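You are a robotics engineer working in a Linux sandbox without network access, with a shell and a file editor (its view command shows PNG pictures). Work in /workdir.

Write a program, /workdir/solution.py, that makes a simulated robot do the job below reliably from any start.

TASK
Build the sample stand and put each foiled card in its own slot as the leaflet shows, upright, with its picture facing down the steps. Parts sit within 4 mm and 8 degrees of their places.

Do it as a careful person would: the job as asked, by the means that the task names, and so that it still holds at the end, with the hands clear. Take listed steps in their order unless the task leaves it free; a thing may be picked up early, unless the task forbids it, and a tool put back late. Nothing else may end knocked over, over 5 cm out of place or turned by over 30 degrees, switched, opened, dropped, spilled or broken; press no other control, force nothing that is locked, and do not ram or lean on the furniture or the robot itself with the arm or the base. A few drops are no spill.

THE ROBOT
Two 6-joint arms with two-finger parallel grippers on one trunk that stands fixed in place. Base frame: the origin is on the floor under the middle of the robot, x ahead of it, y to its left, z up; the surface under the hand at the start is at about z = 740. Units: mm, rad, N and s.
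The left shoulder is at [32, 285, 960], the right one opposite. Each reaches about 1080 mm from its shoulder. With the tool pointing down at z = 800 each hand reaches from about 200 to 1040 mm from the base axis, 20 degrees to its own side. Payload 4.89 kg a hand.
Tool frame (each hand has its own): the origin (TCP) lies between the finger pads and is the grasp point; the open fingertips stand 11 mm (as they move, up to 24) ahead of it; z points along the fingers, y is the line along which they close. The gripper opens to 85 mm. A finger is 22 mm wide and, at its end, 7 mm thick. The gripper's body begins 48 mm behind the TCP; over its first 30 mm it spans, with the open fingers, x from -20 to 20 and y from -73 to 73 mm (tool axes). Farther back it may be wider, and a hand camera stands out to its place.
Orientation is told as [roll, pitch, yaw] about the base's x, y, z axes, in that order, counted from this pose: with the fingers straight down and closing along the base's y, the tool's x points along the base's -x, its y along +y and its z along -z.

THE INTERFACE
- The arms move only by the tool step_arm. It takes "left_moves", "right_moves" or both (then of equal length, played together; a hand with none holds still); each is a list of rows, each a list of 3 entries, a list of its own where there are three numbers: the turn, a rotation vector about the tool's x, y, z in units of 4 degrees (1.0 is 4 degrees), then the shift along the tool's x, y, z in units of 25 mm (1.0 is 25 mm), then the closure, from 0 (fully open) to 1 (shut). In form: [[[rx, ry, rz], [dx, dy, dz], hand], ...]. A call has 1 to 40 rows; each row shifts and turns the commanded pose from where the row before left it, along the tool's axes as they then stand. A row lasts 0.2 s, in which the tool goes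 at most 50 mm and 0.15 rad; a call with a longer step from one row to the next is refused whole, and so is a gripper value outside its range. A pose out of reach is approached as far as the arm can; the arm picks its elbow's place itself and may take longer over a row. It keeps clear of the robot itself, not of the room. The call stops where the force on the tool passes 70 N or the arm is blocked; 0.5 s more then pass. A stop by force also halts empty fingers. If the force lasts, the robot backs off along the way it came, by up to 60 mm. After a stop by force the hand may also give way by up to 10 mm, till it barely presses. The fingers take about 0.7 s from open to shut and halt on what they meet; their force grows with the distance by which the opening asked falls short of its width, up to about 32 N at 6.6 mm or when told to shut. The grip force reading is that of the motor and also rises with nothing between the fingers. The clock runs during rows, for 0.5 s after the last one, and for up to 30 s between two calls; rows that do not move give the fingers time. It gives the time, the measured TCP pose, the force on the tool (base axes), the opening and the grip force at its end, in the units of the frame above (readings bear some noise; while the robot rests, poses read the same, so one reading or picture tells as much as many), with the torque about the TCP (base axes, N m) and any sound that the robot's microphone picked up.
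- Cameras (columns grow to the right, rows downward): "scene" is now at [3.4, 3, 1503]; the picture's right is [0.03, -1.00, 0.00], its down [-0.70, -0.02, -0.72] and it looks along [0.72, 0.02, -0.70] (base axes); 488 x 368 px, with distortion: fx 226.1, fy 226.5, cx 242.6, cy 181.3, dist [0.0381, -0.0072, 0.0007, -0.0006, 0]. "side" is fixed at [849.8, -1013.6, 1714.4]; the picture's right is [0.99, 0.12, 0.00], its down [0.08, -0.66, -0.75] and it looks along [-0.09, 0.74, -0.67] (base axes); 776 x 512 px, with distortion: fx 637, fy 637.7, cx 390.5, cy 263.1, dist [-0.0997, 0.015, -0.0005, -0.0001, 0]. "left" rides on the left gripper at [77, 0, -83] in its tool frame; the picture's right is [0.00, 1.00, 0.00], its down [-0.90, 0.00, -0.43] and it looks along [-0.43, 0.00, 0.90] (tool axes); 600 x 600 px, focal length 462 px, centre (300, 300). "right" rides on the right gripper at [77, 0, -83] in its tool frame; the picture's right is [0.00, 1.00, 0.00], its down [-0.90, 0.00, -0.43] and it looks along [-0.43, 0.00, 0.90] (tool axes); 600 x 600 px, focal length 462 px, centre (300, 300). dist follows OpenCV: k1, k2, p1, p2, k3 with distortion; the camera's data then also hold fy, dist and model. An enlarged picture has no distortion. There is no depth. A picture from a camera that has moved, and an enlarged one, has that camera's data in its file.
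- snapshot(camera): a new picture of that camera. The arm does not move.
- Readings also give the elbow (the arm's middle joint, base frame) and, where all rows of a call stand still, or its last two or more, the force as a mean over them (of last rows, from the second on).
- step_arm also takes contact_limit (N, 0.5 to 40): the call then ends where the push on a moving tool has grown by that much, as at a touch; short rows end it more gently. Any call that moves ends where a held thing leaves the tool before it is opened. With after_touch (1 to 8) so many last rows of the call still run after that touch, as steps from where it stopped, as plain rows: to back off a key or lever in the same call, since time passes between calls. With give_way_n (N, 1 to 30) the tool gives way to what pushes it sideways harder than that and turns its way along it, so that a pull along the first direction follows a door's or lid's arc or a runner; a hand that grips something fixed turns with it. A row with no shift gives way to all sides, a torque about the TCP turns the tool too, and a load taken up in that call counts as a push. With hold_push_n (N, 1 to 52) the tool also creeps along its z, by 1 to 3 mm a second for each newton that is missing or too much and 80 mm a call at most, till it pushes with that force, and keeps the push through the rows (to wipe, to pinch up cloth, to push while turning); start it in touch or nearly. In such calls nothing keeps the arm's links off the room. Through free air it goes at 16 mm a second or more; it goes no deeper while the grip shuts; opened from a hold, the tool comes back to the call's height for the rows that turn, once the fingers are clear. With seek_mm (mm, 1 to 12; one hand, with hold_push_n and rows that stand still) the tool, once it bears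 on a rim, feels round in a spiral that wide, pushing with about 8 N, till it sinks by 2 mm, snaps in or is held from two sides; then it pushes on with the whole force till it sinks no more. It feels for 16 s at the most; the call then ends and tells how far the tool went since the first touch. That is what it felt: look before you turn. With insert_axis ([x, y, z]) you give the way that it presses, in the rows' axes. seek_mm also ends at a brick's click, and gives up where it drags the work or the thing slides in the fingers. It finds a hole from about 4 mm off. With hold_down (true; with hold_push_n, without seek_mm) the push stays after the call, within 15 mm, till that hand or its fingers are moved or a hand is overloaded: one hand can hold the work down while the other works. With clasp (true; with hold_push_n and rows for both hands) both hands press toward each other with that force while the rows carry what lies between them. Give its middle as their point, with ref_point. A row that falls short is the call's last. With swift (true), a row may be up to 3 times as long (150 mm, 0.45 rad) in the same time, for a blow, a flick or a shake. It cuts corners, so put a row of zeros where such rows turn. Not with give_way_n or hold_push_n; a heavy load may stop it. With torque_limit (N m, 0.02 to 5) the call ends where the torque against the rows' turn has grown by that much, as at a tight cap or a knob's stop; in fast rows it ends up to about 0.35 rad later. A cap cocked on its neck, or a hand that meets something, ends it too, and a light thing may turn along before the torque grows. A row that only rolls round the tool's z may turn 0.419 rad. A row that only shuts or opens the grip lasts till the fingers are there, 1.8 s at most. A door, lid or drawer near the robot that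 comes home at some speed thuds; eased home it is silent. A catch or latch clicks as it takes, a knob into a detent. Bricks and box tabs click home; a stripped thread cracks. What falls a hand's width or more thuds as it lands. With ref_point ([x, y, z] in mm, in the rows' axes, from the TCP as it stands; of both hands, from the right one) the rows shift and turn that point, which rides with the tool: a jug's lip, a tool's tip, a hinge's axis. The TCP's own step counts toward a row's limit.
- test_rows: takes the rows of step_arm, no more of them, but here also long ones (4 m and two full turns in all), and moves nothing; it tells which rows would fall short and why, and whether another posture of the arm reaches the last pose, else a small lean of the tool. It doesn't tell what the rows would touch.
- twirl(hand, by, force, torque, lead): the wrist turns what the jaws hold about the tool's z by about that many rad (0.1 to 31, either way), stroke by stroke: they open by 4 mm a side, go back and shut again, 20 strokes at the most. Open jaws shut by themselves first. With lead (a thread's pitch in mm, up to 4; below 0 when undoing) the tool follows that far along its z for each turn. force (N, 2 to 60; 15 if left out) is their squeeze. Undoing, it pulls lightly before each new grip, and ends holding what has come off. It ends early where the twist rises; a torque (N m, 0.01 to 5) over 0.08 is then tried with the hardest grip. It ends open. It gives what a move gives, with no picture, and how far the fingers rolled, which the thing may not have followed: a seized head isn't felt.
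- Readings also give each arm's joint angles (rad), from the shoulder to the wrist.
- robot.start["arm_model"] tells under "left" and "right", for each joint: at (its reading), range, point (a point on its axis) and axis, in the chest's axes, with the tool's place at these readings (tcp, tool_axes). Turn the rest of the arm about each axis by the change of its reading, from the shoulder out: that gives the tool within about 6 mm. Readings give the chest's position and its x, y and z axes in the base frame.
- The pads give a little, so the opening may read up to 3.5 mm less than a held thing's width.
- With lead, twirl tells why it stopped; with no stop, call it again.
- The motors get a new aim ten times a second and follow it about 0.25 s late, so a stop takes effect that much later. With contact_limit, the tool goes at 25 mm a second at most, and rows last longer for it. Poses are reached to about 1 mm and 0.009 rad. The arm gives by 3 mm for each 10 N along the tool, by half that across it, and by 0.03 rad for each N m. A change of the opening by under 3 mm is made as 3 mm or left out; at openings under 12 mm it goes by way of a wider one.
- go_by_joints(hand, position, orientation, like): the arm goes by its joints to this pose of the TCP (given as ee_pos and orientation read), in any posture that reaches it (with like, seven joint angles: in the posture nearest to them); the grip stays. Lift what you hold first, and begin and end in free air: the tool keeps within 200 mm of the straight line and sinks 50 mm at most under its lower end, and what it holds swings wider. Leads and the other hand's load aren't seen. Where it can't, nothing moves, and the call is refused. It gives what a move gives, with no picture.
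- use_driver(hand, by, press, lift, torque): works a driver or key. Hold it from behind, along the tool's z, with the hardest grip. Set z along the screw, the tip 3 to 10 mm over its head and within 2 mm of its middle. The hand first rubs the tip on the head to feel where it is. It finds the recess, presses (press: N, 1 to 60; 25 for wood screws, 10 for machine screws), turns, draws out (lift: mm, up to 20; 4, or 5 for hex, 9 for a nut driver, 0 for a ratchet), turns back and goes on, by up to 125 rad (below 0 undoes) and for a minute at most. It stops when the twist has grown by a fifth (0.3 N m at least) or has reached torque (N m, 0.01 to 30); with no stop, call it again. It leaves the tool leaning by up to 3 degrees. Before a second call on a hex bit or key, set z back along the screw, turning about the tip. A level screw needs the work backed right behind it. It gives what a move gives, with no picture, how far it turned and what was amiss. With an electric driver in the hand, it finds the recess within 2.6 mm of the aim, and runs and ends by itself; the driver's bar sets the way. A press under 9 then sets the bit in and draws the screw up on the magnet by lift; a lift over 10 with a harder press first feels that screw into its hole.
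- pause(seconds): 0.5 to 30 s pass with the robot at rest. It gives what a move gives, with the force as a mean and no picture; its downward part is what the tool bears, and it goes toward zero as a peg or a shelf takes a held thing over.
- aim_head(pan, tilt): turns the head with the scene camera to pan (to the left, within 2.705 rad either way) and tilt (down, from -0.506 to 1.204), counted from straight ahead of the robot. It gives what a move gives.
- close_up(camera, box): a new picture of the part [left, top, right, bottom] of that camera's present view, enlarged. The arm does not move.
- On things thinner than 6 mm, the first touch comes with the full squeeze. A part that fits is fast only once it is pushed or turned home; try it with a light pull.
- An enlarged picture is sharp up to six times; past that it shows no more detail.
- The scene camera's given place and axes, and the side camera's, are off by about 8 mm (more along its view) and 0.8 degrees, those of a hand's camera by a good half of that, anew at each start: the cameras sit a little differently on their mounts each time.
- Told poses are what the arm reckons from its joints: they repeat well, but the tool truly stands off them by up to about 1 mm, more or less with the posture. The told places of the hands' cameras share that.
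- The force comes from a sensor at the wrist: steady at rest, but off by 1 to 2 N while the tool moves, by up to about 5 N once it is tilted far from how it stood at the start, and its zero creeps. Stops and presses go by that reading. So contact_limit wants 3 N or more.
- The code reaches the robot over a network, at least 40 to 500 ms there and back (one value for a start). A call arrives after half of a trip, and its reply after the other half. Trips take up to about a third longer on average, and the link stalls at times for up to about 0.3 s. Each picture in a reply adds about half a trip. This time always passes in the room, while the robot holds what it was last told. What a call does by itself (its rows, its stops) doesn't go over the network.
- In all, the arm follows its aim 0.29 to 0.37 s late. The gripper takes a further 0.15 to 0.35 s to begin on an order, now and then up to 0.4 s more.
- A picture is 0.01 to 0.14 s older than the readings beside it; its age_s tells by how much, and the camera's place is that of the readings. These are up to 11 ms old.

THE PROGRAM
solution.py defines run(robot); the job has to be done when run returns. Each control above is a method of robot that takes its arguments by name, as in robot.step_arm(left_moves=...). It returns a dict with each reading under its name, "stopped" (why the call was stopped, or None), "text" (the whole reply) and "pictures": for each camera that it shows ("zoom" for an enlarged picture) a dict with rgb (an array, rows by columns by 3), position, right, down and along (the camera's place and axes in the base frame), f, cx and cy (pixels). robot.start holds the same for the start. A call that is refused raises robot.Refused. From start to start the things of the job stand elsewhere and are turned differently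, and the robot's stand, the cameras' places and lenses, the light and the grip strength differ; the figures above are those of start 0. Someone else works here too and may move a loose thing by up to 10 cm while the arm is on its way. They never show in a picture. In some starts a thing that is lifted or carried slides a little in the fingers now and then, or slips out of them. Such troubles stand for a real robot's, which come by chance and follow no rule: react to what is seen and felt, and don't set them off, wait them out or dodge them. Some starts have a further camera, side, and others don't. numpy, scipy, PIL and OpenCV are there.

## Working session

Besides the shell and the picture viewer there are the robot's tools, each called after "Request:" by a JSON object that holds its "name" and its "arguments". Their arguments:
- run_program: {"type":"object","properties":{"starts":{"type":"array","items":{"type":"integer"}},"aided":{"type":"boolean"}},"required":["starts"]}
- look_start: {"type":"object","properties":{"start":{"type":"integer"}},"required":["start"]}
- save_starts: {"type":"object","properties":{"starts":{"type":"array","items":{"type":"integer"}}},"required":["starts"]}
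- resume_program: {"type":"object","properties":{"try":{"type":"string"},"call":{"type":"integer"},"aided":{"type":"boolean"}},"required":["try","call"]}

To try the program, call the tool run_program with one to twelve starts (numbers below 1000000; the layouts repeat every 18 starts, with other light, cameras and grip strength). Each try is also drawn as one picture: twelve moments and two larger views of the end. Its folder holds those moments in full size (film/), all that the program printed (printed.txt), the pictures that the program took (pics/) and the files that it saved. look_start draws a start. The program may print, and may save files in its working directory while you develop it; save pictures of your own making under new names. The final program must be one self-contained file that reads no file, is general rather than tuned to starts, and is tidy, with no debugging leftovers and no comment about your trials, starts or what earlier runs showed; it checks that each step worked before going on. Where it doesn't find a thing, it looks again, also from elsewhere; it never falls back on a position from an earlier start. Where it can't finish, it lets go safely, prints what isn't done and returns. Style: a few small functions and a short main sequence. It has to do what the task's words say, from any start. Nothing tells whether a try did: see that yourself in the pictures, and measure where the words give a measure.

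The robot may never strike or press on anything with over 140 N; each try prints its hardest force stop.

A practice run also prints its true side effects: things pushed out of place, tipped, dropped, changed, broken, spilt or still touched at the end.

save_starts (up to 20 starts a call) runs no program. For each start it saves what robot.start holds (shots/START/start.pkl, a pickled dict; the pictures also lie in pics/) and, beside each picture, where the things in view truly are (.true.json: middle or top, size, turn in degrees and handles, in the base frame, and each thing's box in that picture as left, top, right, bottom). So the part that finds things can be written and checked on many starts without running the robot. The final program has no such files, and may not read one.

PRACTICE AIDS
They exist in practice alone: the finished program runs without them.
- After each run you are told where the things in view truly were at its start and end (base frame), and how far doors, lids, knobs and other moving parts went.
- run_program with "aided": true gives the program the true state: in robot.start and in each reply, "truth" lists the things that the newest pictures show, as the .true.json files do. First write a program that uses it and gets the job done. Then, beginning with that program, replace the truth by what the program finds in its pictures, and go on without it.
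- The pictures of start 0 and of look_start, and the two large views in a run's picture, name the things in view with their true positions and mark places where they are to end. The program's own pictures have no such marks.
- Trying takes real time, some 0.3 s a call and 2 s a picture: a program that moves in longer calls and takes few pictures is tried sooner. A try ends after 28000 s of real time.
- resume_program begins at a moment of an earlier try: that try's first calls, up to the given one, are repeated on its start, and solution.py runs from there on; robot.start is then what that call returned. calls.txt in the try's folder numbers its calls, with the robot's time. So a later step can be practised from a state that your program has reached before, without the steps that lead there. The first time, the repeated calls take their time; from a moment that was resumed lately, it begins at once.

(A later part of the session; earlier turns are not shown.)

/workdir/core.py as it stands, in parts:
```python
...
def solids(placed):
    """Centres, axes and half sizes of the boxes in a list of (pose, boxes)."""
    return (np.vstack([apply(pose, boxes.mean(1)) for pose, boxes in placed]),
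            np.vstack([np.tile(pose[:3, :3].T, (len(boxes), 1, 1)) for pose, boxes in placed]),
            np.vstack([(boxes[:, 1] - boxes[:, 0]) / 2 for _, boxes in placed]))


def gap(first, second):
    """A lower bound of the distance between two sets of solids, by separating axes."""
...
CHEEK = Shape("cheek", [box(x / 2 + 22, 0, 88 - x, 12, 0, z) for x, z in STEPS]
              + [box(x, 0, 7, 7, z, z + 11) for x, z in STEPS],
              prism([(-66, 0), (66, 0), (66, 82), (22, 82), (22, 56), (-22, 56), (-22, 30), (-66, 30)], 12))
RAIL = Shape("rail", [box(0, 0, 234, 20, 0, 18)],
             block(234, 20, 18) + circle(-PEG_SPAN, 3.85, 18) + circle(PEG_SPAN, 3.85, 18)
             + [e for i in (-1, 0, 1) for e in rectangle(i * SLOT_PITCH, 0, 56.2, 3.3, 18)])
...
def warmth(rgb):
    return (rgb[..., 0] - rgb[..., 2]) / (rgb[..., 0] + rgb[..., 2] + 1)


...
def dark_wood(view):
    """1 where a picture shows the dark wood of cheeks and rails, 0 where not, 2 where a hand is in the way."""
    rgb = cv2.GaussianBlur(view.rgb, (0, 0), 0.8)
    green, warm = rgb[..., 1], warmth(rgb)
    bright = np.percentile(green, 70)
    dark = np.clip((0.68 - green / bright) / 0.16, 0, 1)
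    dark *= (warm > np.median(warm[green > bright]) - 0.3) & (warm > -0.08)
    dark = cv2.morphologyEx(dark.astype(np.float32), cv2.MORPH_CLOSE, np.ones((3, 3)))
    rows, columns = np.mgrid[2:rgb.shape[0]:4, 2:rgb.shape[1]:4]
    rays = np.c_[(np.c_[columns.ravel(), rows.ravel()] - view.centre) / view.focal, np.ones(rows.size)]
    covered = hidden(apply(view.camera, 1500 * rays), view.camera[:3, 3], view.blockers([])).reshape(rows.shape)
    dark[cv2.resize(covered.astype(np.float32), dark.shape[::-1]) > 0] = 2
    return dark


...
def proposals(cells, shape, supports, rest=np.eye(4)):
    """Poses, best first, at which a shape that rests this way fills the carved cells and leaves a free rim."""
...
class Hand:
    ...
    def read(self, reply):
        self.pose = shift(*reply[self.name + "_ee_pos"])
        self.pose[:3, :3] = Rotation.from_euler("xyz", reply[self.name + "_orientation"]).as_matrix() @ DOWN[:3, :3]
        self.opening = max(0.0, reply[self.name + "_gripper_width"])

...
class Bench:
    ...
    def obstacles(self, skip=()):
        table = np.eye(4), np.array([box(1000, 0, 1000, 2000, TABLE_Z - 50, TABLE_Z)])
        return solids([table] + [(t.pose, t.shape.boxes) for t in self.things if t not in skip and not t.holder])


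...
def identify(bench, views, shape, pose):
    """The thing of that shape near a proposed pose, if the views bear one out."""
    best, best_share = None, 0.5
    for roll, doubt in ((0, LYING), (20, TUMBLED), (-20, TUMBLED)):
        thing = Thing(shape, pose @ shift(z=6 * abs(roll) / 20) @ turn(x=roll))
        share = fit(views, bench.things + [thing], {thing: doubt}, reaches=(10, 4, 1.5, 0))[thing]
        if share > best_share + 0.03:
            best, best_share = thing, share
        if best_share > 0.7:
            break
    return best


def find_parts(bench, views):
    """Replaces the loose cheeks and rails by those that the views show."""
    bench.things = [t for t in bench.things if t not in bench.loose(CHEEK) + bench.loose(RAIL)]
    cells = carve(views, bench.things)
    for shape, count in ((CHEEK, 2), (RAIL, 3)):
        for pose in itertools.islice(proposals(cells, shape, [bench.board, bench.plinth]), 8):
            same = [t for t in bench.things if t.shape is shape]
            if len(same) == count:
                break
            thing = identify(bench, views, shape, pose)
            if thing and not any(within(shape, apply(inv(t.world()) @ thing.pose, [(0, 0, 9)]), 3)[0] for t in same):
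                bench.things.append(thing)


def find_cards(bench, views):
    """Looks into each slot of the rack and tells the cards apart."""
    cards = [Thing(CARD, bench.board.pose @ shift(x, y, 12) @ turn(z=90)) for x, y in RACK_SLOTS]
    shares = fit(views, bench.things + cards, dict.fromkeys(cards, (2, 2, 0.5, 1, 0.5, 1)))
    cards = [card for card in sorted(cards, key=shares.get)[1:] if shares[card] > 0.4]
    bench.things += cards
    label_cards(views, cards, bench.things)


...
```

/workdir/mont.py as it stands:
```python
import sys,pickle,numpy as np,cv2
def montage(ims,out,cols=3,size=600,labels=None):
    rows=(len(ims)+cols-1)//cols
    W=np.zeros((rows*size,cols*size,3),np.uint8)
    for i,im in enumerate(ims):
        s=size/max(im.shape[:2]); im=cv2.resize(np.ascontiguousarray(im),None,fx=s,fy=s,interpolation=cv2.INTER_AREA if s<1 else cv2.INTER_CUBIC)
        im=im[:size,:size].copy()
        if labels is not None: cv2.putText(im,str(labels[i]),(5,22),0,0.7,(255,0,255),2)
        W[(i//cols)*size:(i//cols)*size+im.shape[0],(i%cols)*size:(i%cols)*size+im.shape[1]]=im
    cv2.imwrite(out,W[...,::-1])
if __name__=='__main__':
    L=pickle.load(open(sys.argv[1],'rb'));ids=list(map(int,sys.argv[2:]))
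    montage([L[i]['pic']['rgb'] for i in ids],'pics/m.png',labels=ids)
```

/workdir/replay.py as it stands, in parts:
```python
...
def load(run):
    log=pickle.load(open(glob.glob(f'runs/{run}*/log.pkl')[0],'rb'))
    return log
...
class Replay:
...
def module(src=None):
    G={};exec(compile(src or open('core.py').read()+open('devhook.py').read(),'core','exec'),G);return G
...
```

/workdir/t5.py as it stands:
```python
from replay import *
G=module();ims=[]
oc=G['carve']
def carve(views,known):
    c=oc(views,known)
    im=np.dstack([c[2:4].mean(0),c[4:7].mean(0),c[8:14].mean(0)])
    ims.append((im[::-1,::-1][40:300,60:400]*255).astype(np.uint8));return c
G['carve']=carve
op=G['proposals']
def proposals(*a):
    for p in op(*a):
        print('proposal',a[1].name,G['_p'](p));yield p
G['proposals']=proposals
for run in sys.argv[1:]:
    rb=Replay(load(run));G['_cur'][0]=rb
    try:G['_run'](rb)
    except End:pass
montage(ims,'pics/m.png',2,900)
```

View /workdir/pics/m.png

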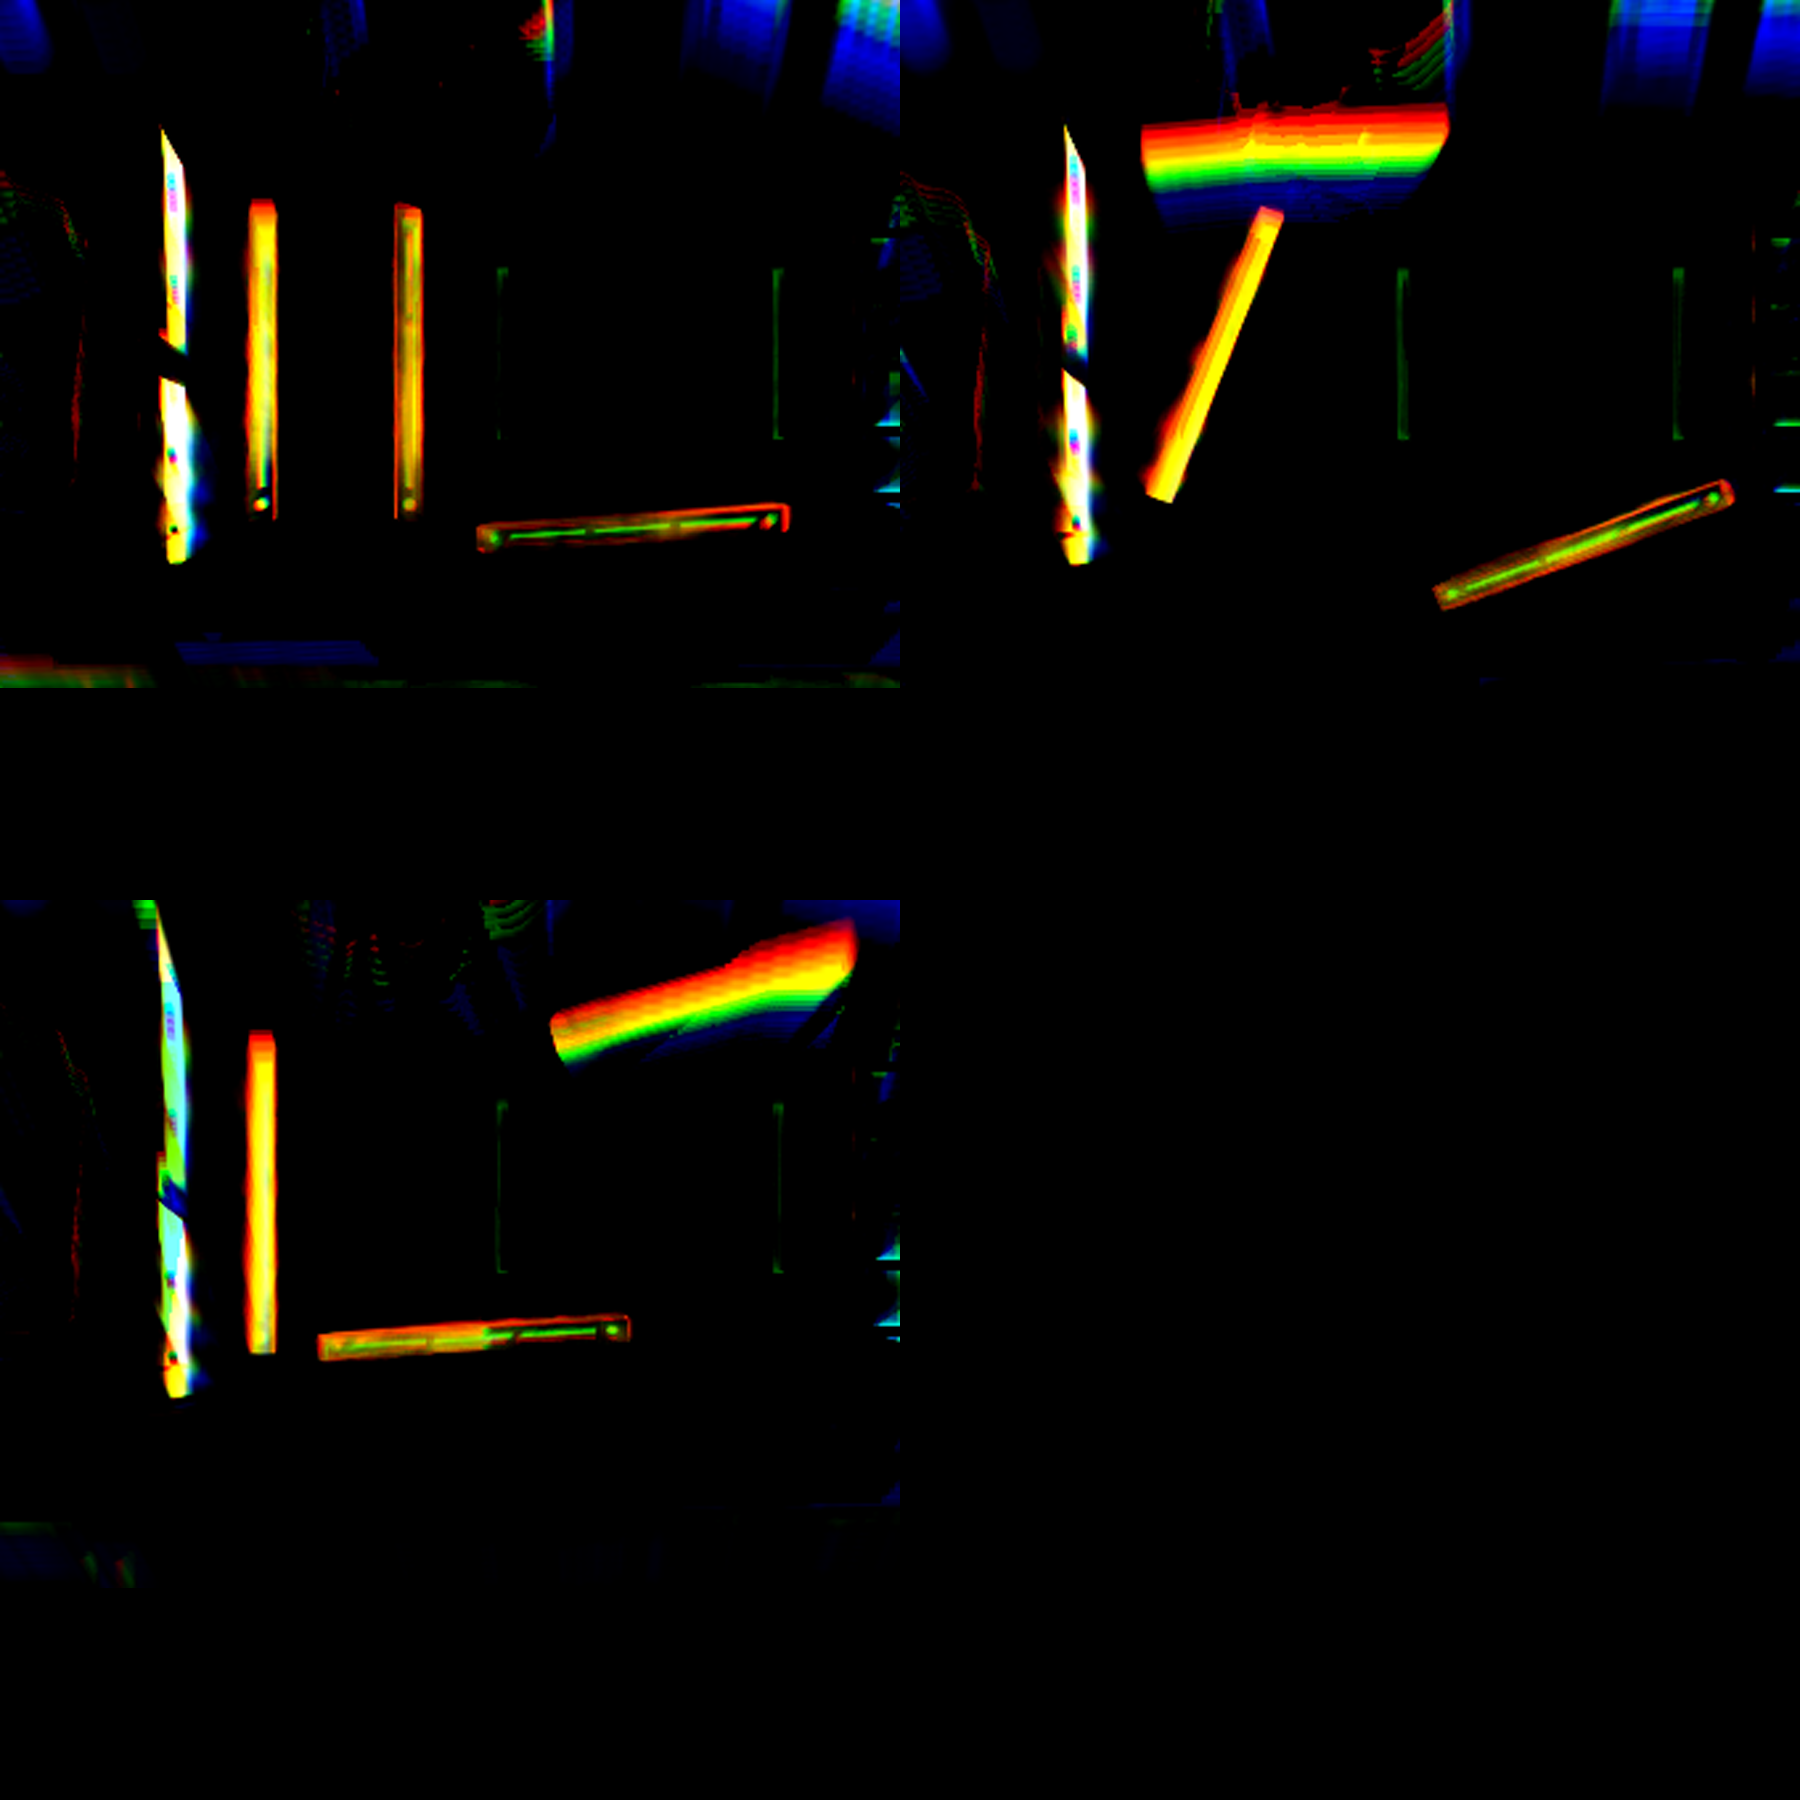

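```bash
cd /workdir && cat > t6.py <<'EOF'
from replay import *
G=module();ims=[]
def carve(views,known):
    for v in views[:8:1]:
        rgb=cv2.GaussianBlur(v.rgb,(0,0),1.0)+4
        R,Gr,B=rgb.transpose(2,0,1)
        br=np.percentile(Gr,70)
        m=np.log(R*B/Gr**2); m-=np.median(m[Gr>br])
        if len(ims)<12 and v in views[1:8:3]+views[2:3]:
            ims.append(np.hstack([v.rgb.astype(np.uint8)[:400],np.clip(np.dstack([Gr/br*200]*3),0,255).astype(np.uint8)[:400],np.clip(np.dstack([m*800+60]*3),0,255).astype(np.uint8)[:400]]))
    raise End
G['carve']=carve
for run in sys.argv[1:]:
    rb=Replay(load(run));G['_cur'][0]=rb
    try:G['_run'](rb)
    except End:pass
im=np.vstack([np.hstack(ims[i:i+2]) for i in range(0,len(ims),2)])
cv2.imwrite('pics/m.png',cv2.resize(im,None,fx=.55,fy=.55,interpolation=cv2.INTER_AREA)[...,::-1])
EOF
python3 t6.py 004_start0 004_start8 004_start14 >/dev/null
```

```text
(no output)
```

View /workdir/pics/m.png

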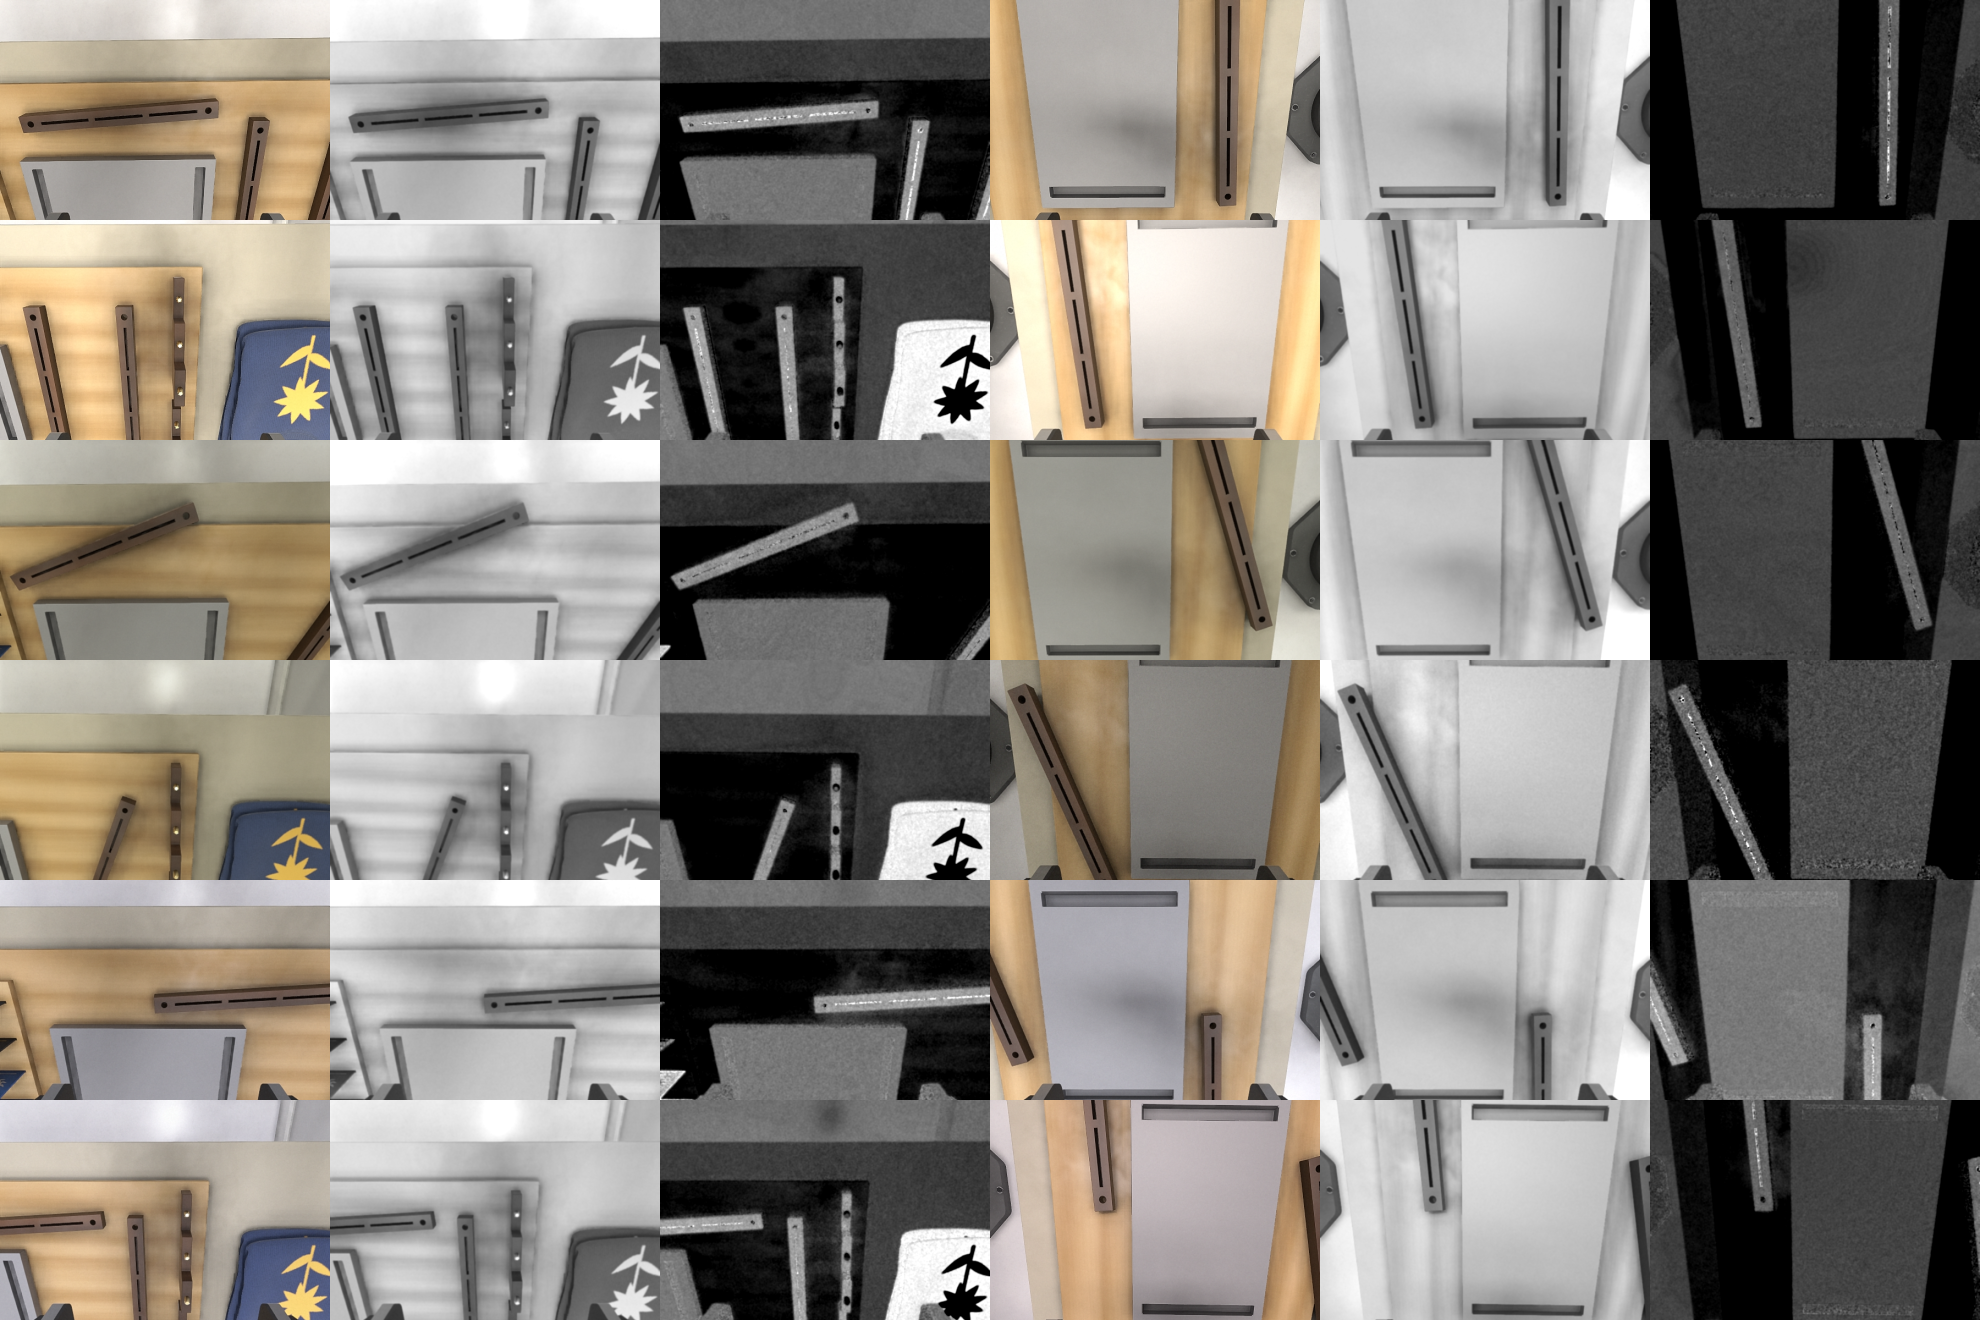

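```bash
cd /workdir && python3 - <<'EOF'
s=open('core.py').read()
s=s.replace("""    rgb = cv2.GaussianBlur(view.rgb, (0, 0), 0.8)
    green, warm = rgb[..., 1], warmth(rgb)
    bright = np.percentile(green, 70)
    dark = np.clip((0.68 - green / bright) / 0.16, 0, 1)
""","""    rgb = cv2.GaussianBlur(view.rgb, (0, 0), 0.8) + 4
    green, warm = rgb[..., 1], warmth(rgb)
    bright, rosy = np.percentile(green, 70), np.log(rgb[..., 0] * rgb[..., 2] / green ** 2)
    rosy = np.clip(rosy - np.median(rosy[green > bright]), -0.06, 0.1)
    dark = np.clip((0.7 + 2 * rosy - green / bright) / 0.16, 0, 1)
""")
s=s.replace("reaches=(10, 4, 1.5, 0))[thing]","reaches=(22, 10, 4, 1.5, 0))[thing]")
a=s.index("    for shape, count in ((CHEEK, 2), (RAIL, 3)):");b=s.index("def find_cards")
s=s[:a]+'''    for shape, count in ((CHEEK, 2), (RAIL, 3)):
        for pose in itertools.islice(proposals(cells, shape, [bench.board, bench.plinth]), 30):
            if sum(t.shape is shape for t in bench.things) == count:
                break
            if gap(solids([(pose, shape.boxes)]), bench.obstacles(skip=[bench.board])) > -5:
                bench.things += filter(None, [identify(bench, views, shape, pose)])


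'''+s[b:]
open('core.py','w').write(s)
EOF
python3 t5.py 004_start0 004_start8 004_start14 | grep -v 'SURVEY card' | grep -E 'cheek|rail' | cut -c1-150
```

```text
proposal cheek [720.   304.   751.51] [0. 0. 0.]
   #24 fit(9 views) cheek 0.93 d=0.16 1.76 1.02 0.11 -0.05 -0.16
proposal cheek [884.   304.   751.51] [0. 0. 4.]
   #24 fit(9 views) cheek 0.89 d=2.93 1.74 0.62 0.23 -0.02 -3.68
proposal cheek [ 524. -328.  740.] [  0.   0. 148.]
proposal rail [800.   132.   751.51] [0. 0. 0.]
   #24 fit(9 views) rail 0.85 d=3.18 -1.27 1.25 0.27 0.06 0.09
proposal rail [680.   -44.   751.51] [ 0.  0. 92.]
   #24 fit(9 views) rail 0.93 d=5.23 -0.13 0.68 -0.13 -0.01 1.78
proposal rail [812.   244.   751.51] [0. 0. 0.]
   #24 fit(9 views) rail 0.96 d=-8.92 -3.39 1.72 0.12 0.02 0.10
proposal rail [852.   132.   751.51] [0. 0. 0.]
SURVEY cheek None [720.16 305.76 752.53] [ 0.11 -0.05 -0.16]
SURVEY cheek None [886.8  305.94 752.13] [ 0.23 -0.02  0.32]
SURVEY rail None [803.18 130.73 752.76] [0.27 0.06 0.09]
SURVEY rail None [679.95 -38.77 752.19] [-0.13 -0.01 93.78]
SURVEY rail None [803.08 240.61 753.23] [0.12 0.02 0.1 ]
proposal cheek [720.   304.   751.65] [0. 0. 4.]
   #24 fit(9 views) cheek 0.93 d=-0.42 0.88 0.75 0.31 0.01 -3.74
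proposal cheek [876.   304.   751.65] [0. 0. 0.]
   #24 fit(9 views) cheek 0.95 d=9.78 0.96 0.57 0.34 0.03 0.46
proposal cheek [ 524. -328.  740.] [  0.   0. 144.]
proposal rail [812.   200.   751.65] [  0.   0. -20.]
   #24 fit(9 views) rail 0.95 d=-1.54 0.27 0.84 0.22 0.12 -1.42
proposal rail [668.   -76.   751.65] [  0.   0. -68.]
   #24 fit(9 views) rail 0.94 d=-0.24 -1.48 1.05 -0.09 0.05 -1.71
proposal rail [988. 144. 740.] [  0.   0. -88.]
   #24 fit(9 views) rail 0.48 d=3.21 -5.08 0.53 -0.04 -0.10 1.22
   #24 fit(9 views) rail 0.94 d=3.37 -13.38 7.59 -39.10 2.45 4.51
proposal rail [876.   176.   751.65] [  0.   0. 160.]
SURVEY cheek None [719.52 304.85 752.4 ] [0.31 0.02 0.26]
SURVEY cheek None [885.78 304.96 752.22] [0.34 0.03 0.46]
SURVEY rail None [810.64 200.78 752.49] [  0.22   0.12 -21.42]
SURVEY rail None [666.54 -76.33 752.7 ] [ -0.09   0.05 -69.71]
SURVEY rail None [972.96 140.11 748.55] [-19.03   2.36 -83.56]
proposal cheek [772.   304.   751.77] [0. 0. 4.]
   #24 fit(9 views) cheek 0.91 d=-1.80 2.47 0.68 0.14 -0.00 -3.84
proposal cheek [1000.    312.    751.77] [   0.    0. -172.]
   #24 fit(9 views) cheek 0.36 d=3.02 1.52 0.02 -0.09 0.02 -5.72
   #24 fit(9 views) cheek 0.32 d=22.30 8.79 7.09 -7.47 0.13 -1.63
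   #24 fit(9 views) cheek 0.36 d=-14.88 -6.48 -26.64 2.61 0.88 6.49
proposal cheek [940.   304.   751.77] [0. 0. 4.]
   #24 fit(9 views) cheek 0.89 d=-2.40 2.69 0.12 0.06 0.01 -3.99
proposal cheek [824.   308.   751.77] [   0.    0. -172.]
proposal rail [748.    84.   751.77] [ 0.  0. 92.]
   #24 fit(9 views) rail 0.96 d=-2.38 0.22 1.13 -0.11 -0.12 1.49
proposal rail [864.   244.   751.77] [0. 0. 0.]
   #24 fit(9 views) rail 0.95 d=-10.81 -2.74 0.51 0.01 0.02 0.04
proposal rail [1004.    -88.    751.77] [  0.   0. 104.]
   #24 fit(9 views) rail 0.78 d=-3.83 -3.21 -0.12 -0.03 0.23 1.41
proposal rail [748.   140.   751.77] [  0.   0. -88.]
SURVEY cheek None [770.04 306.33 752.45] [0.14 0.   0.16]
SURVEY cheek None [937.42 306.51 751.89] [0.06 0.01 0.01]
SURVEY rail None [747.87  81.61 752.9 ] [-0.11 -0.12 93.49]
SURVEY rail None [853.19 241.26 752.28] [0.01 0.02 0.04]
SURVEY rail None [1008.04  -90.93  751.65] [ -0.03   0.23 105.41]
```

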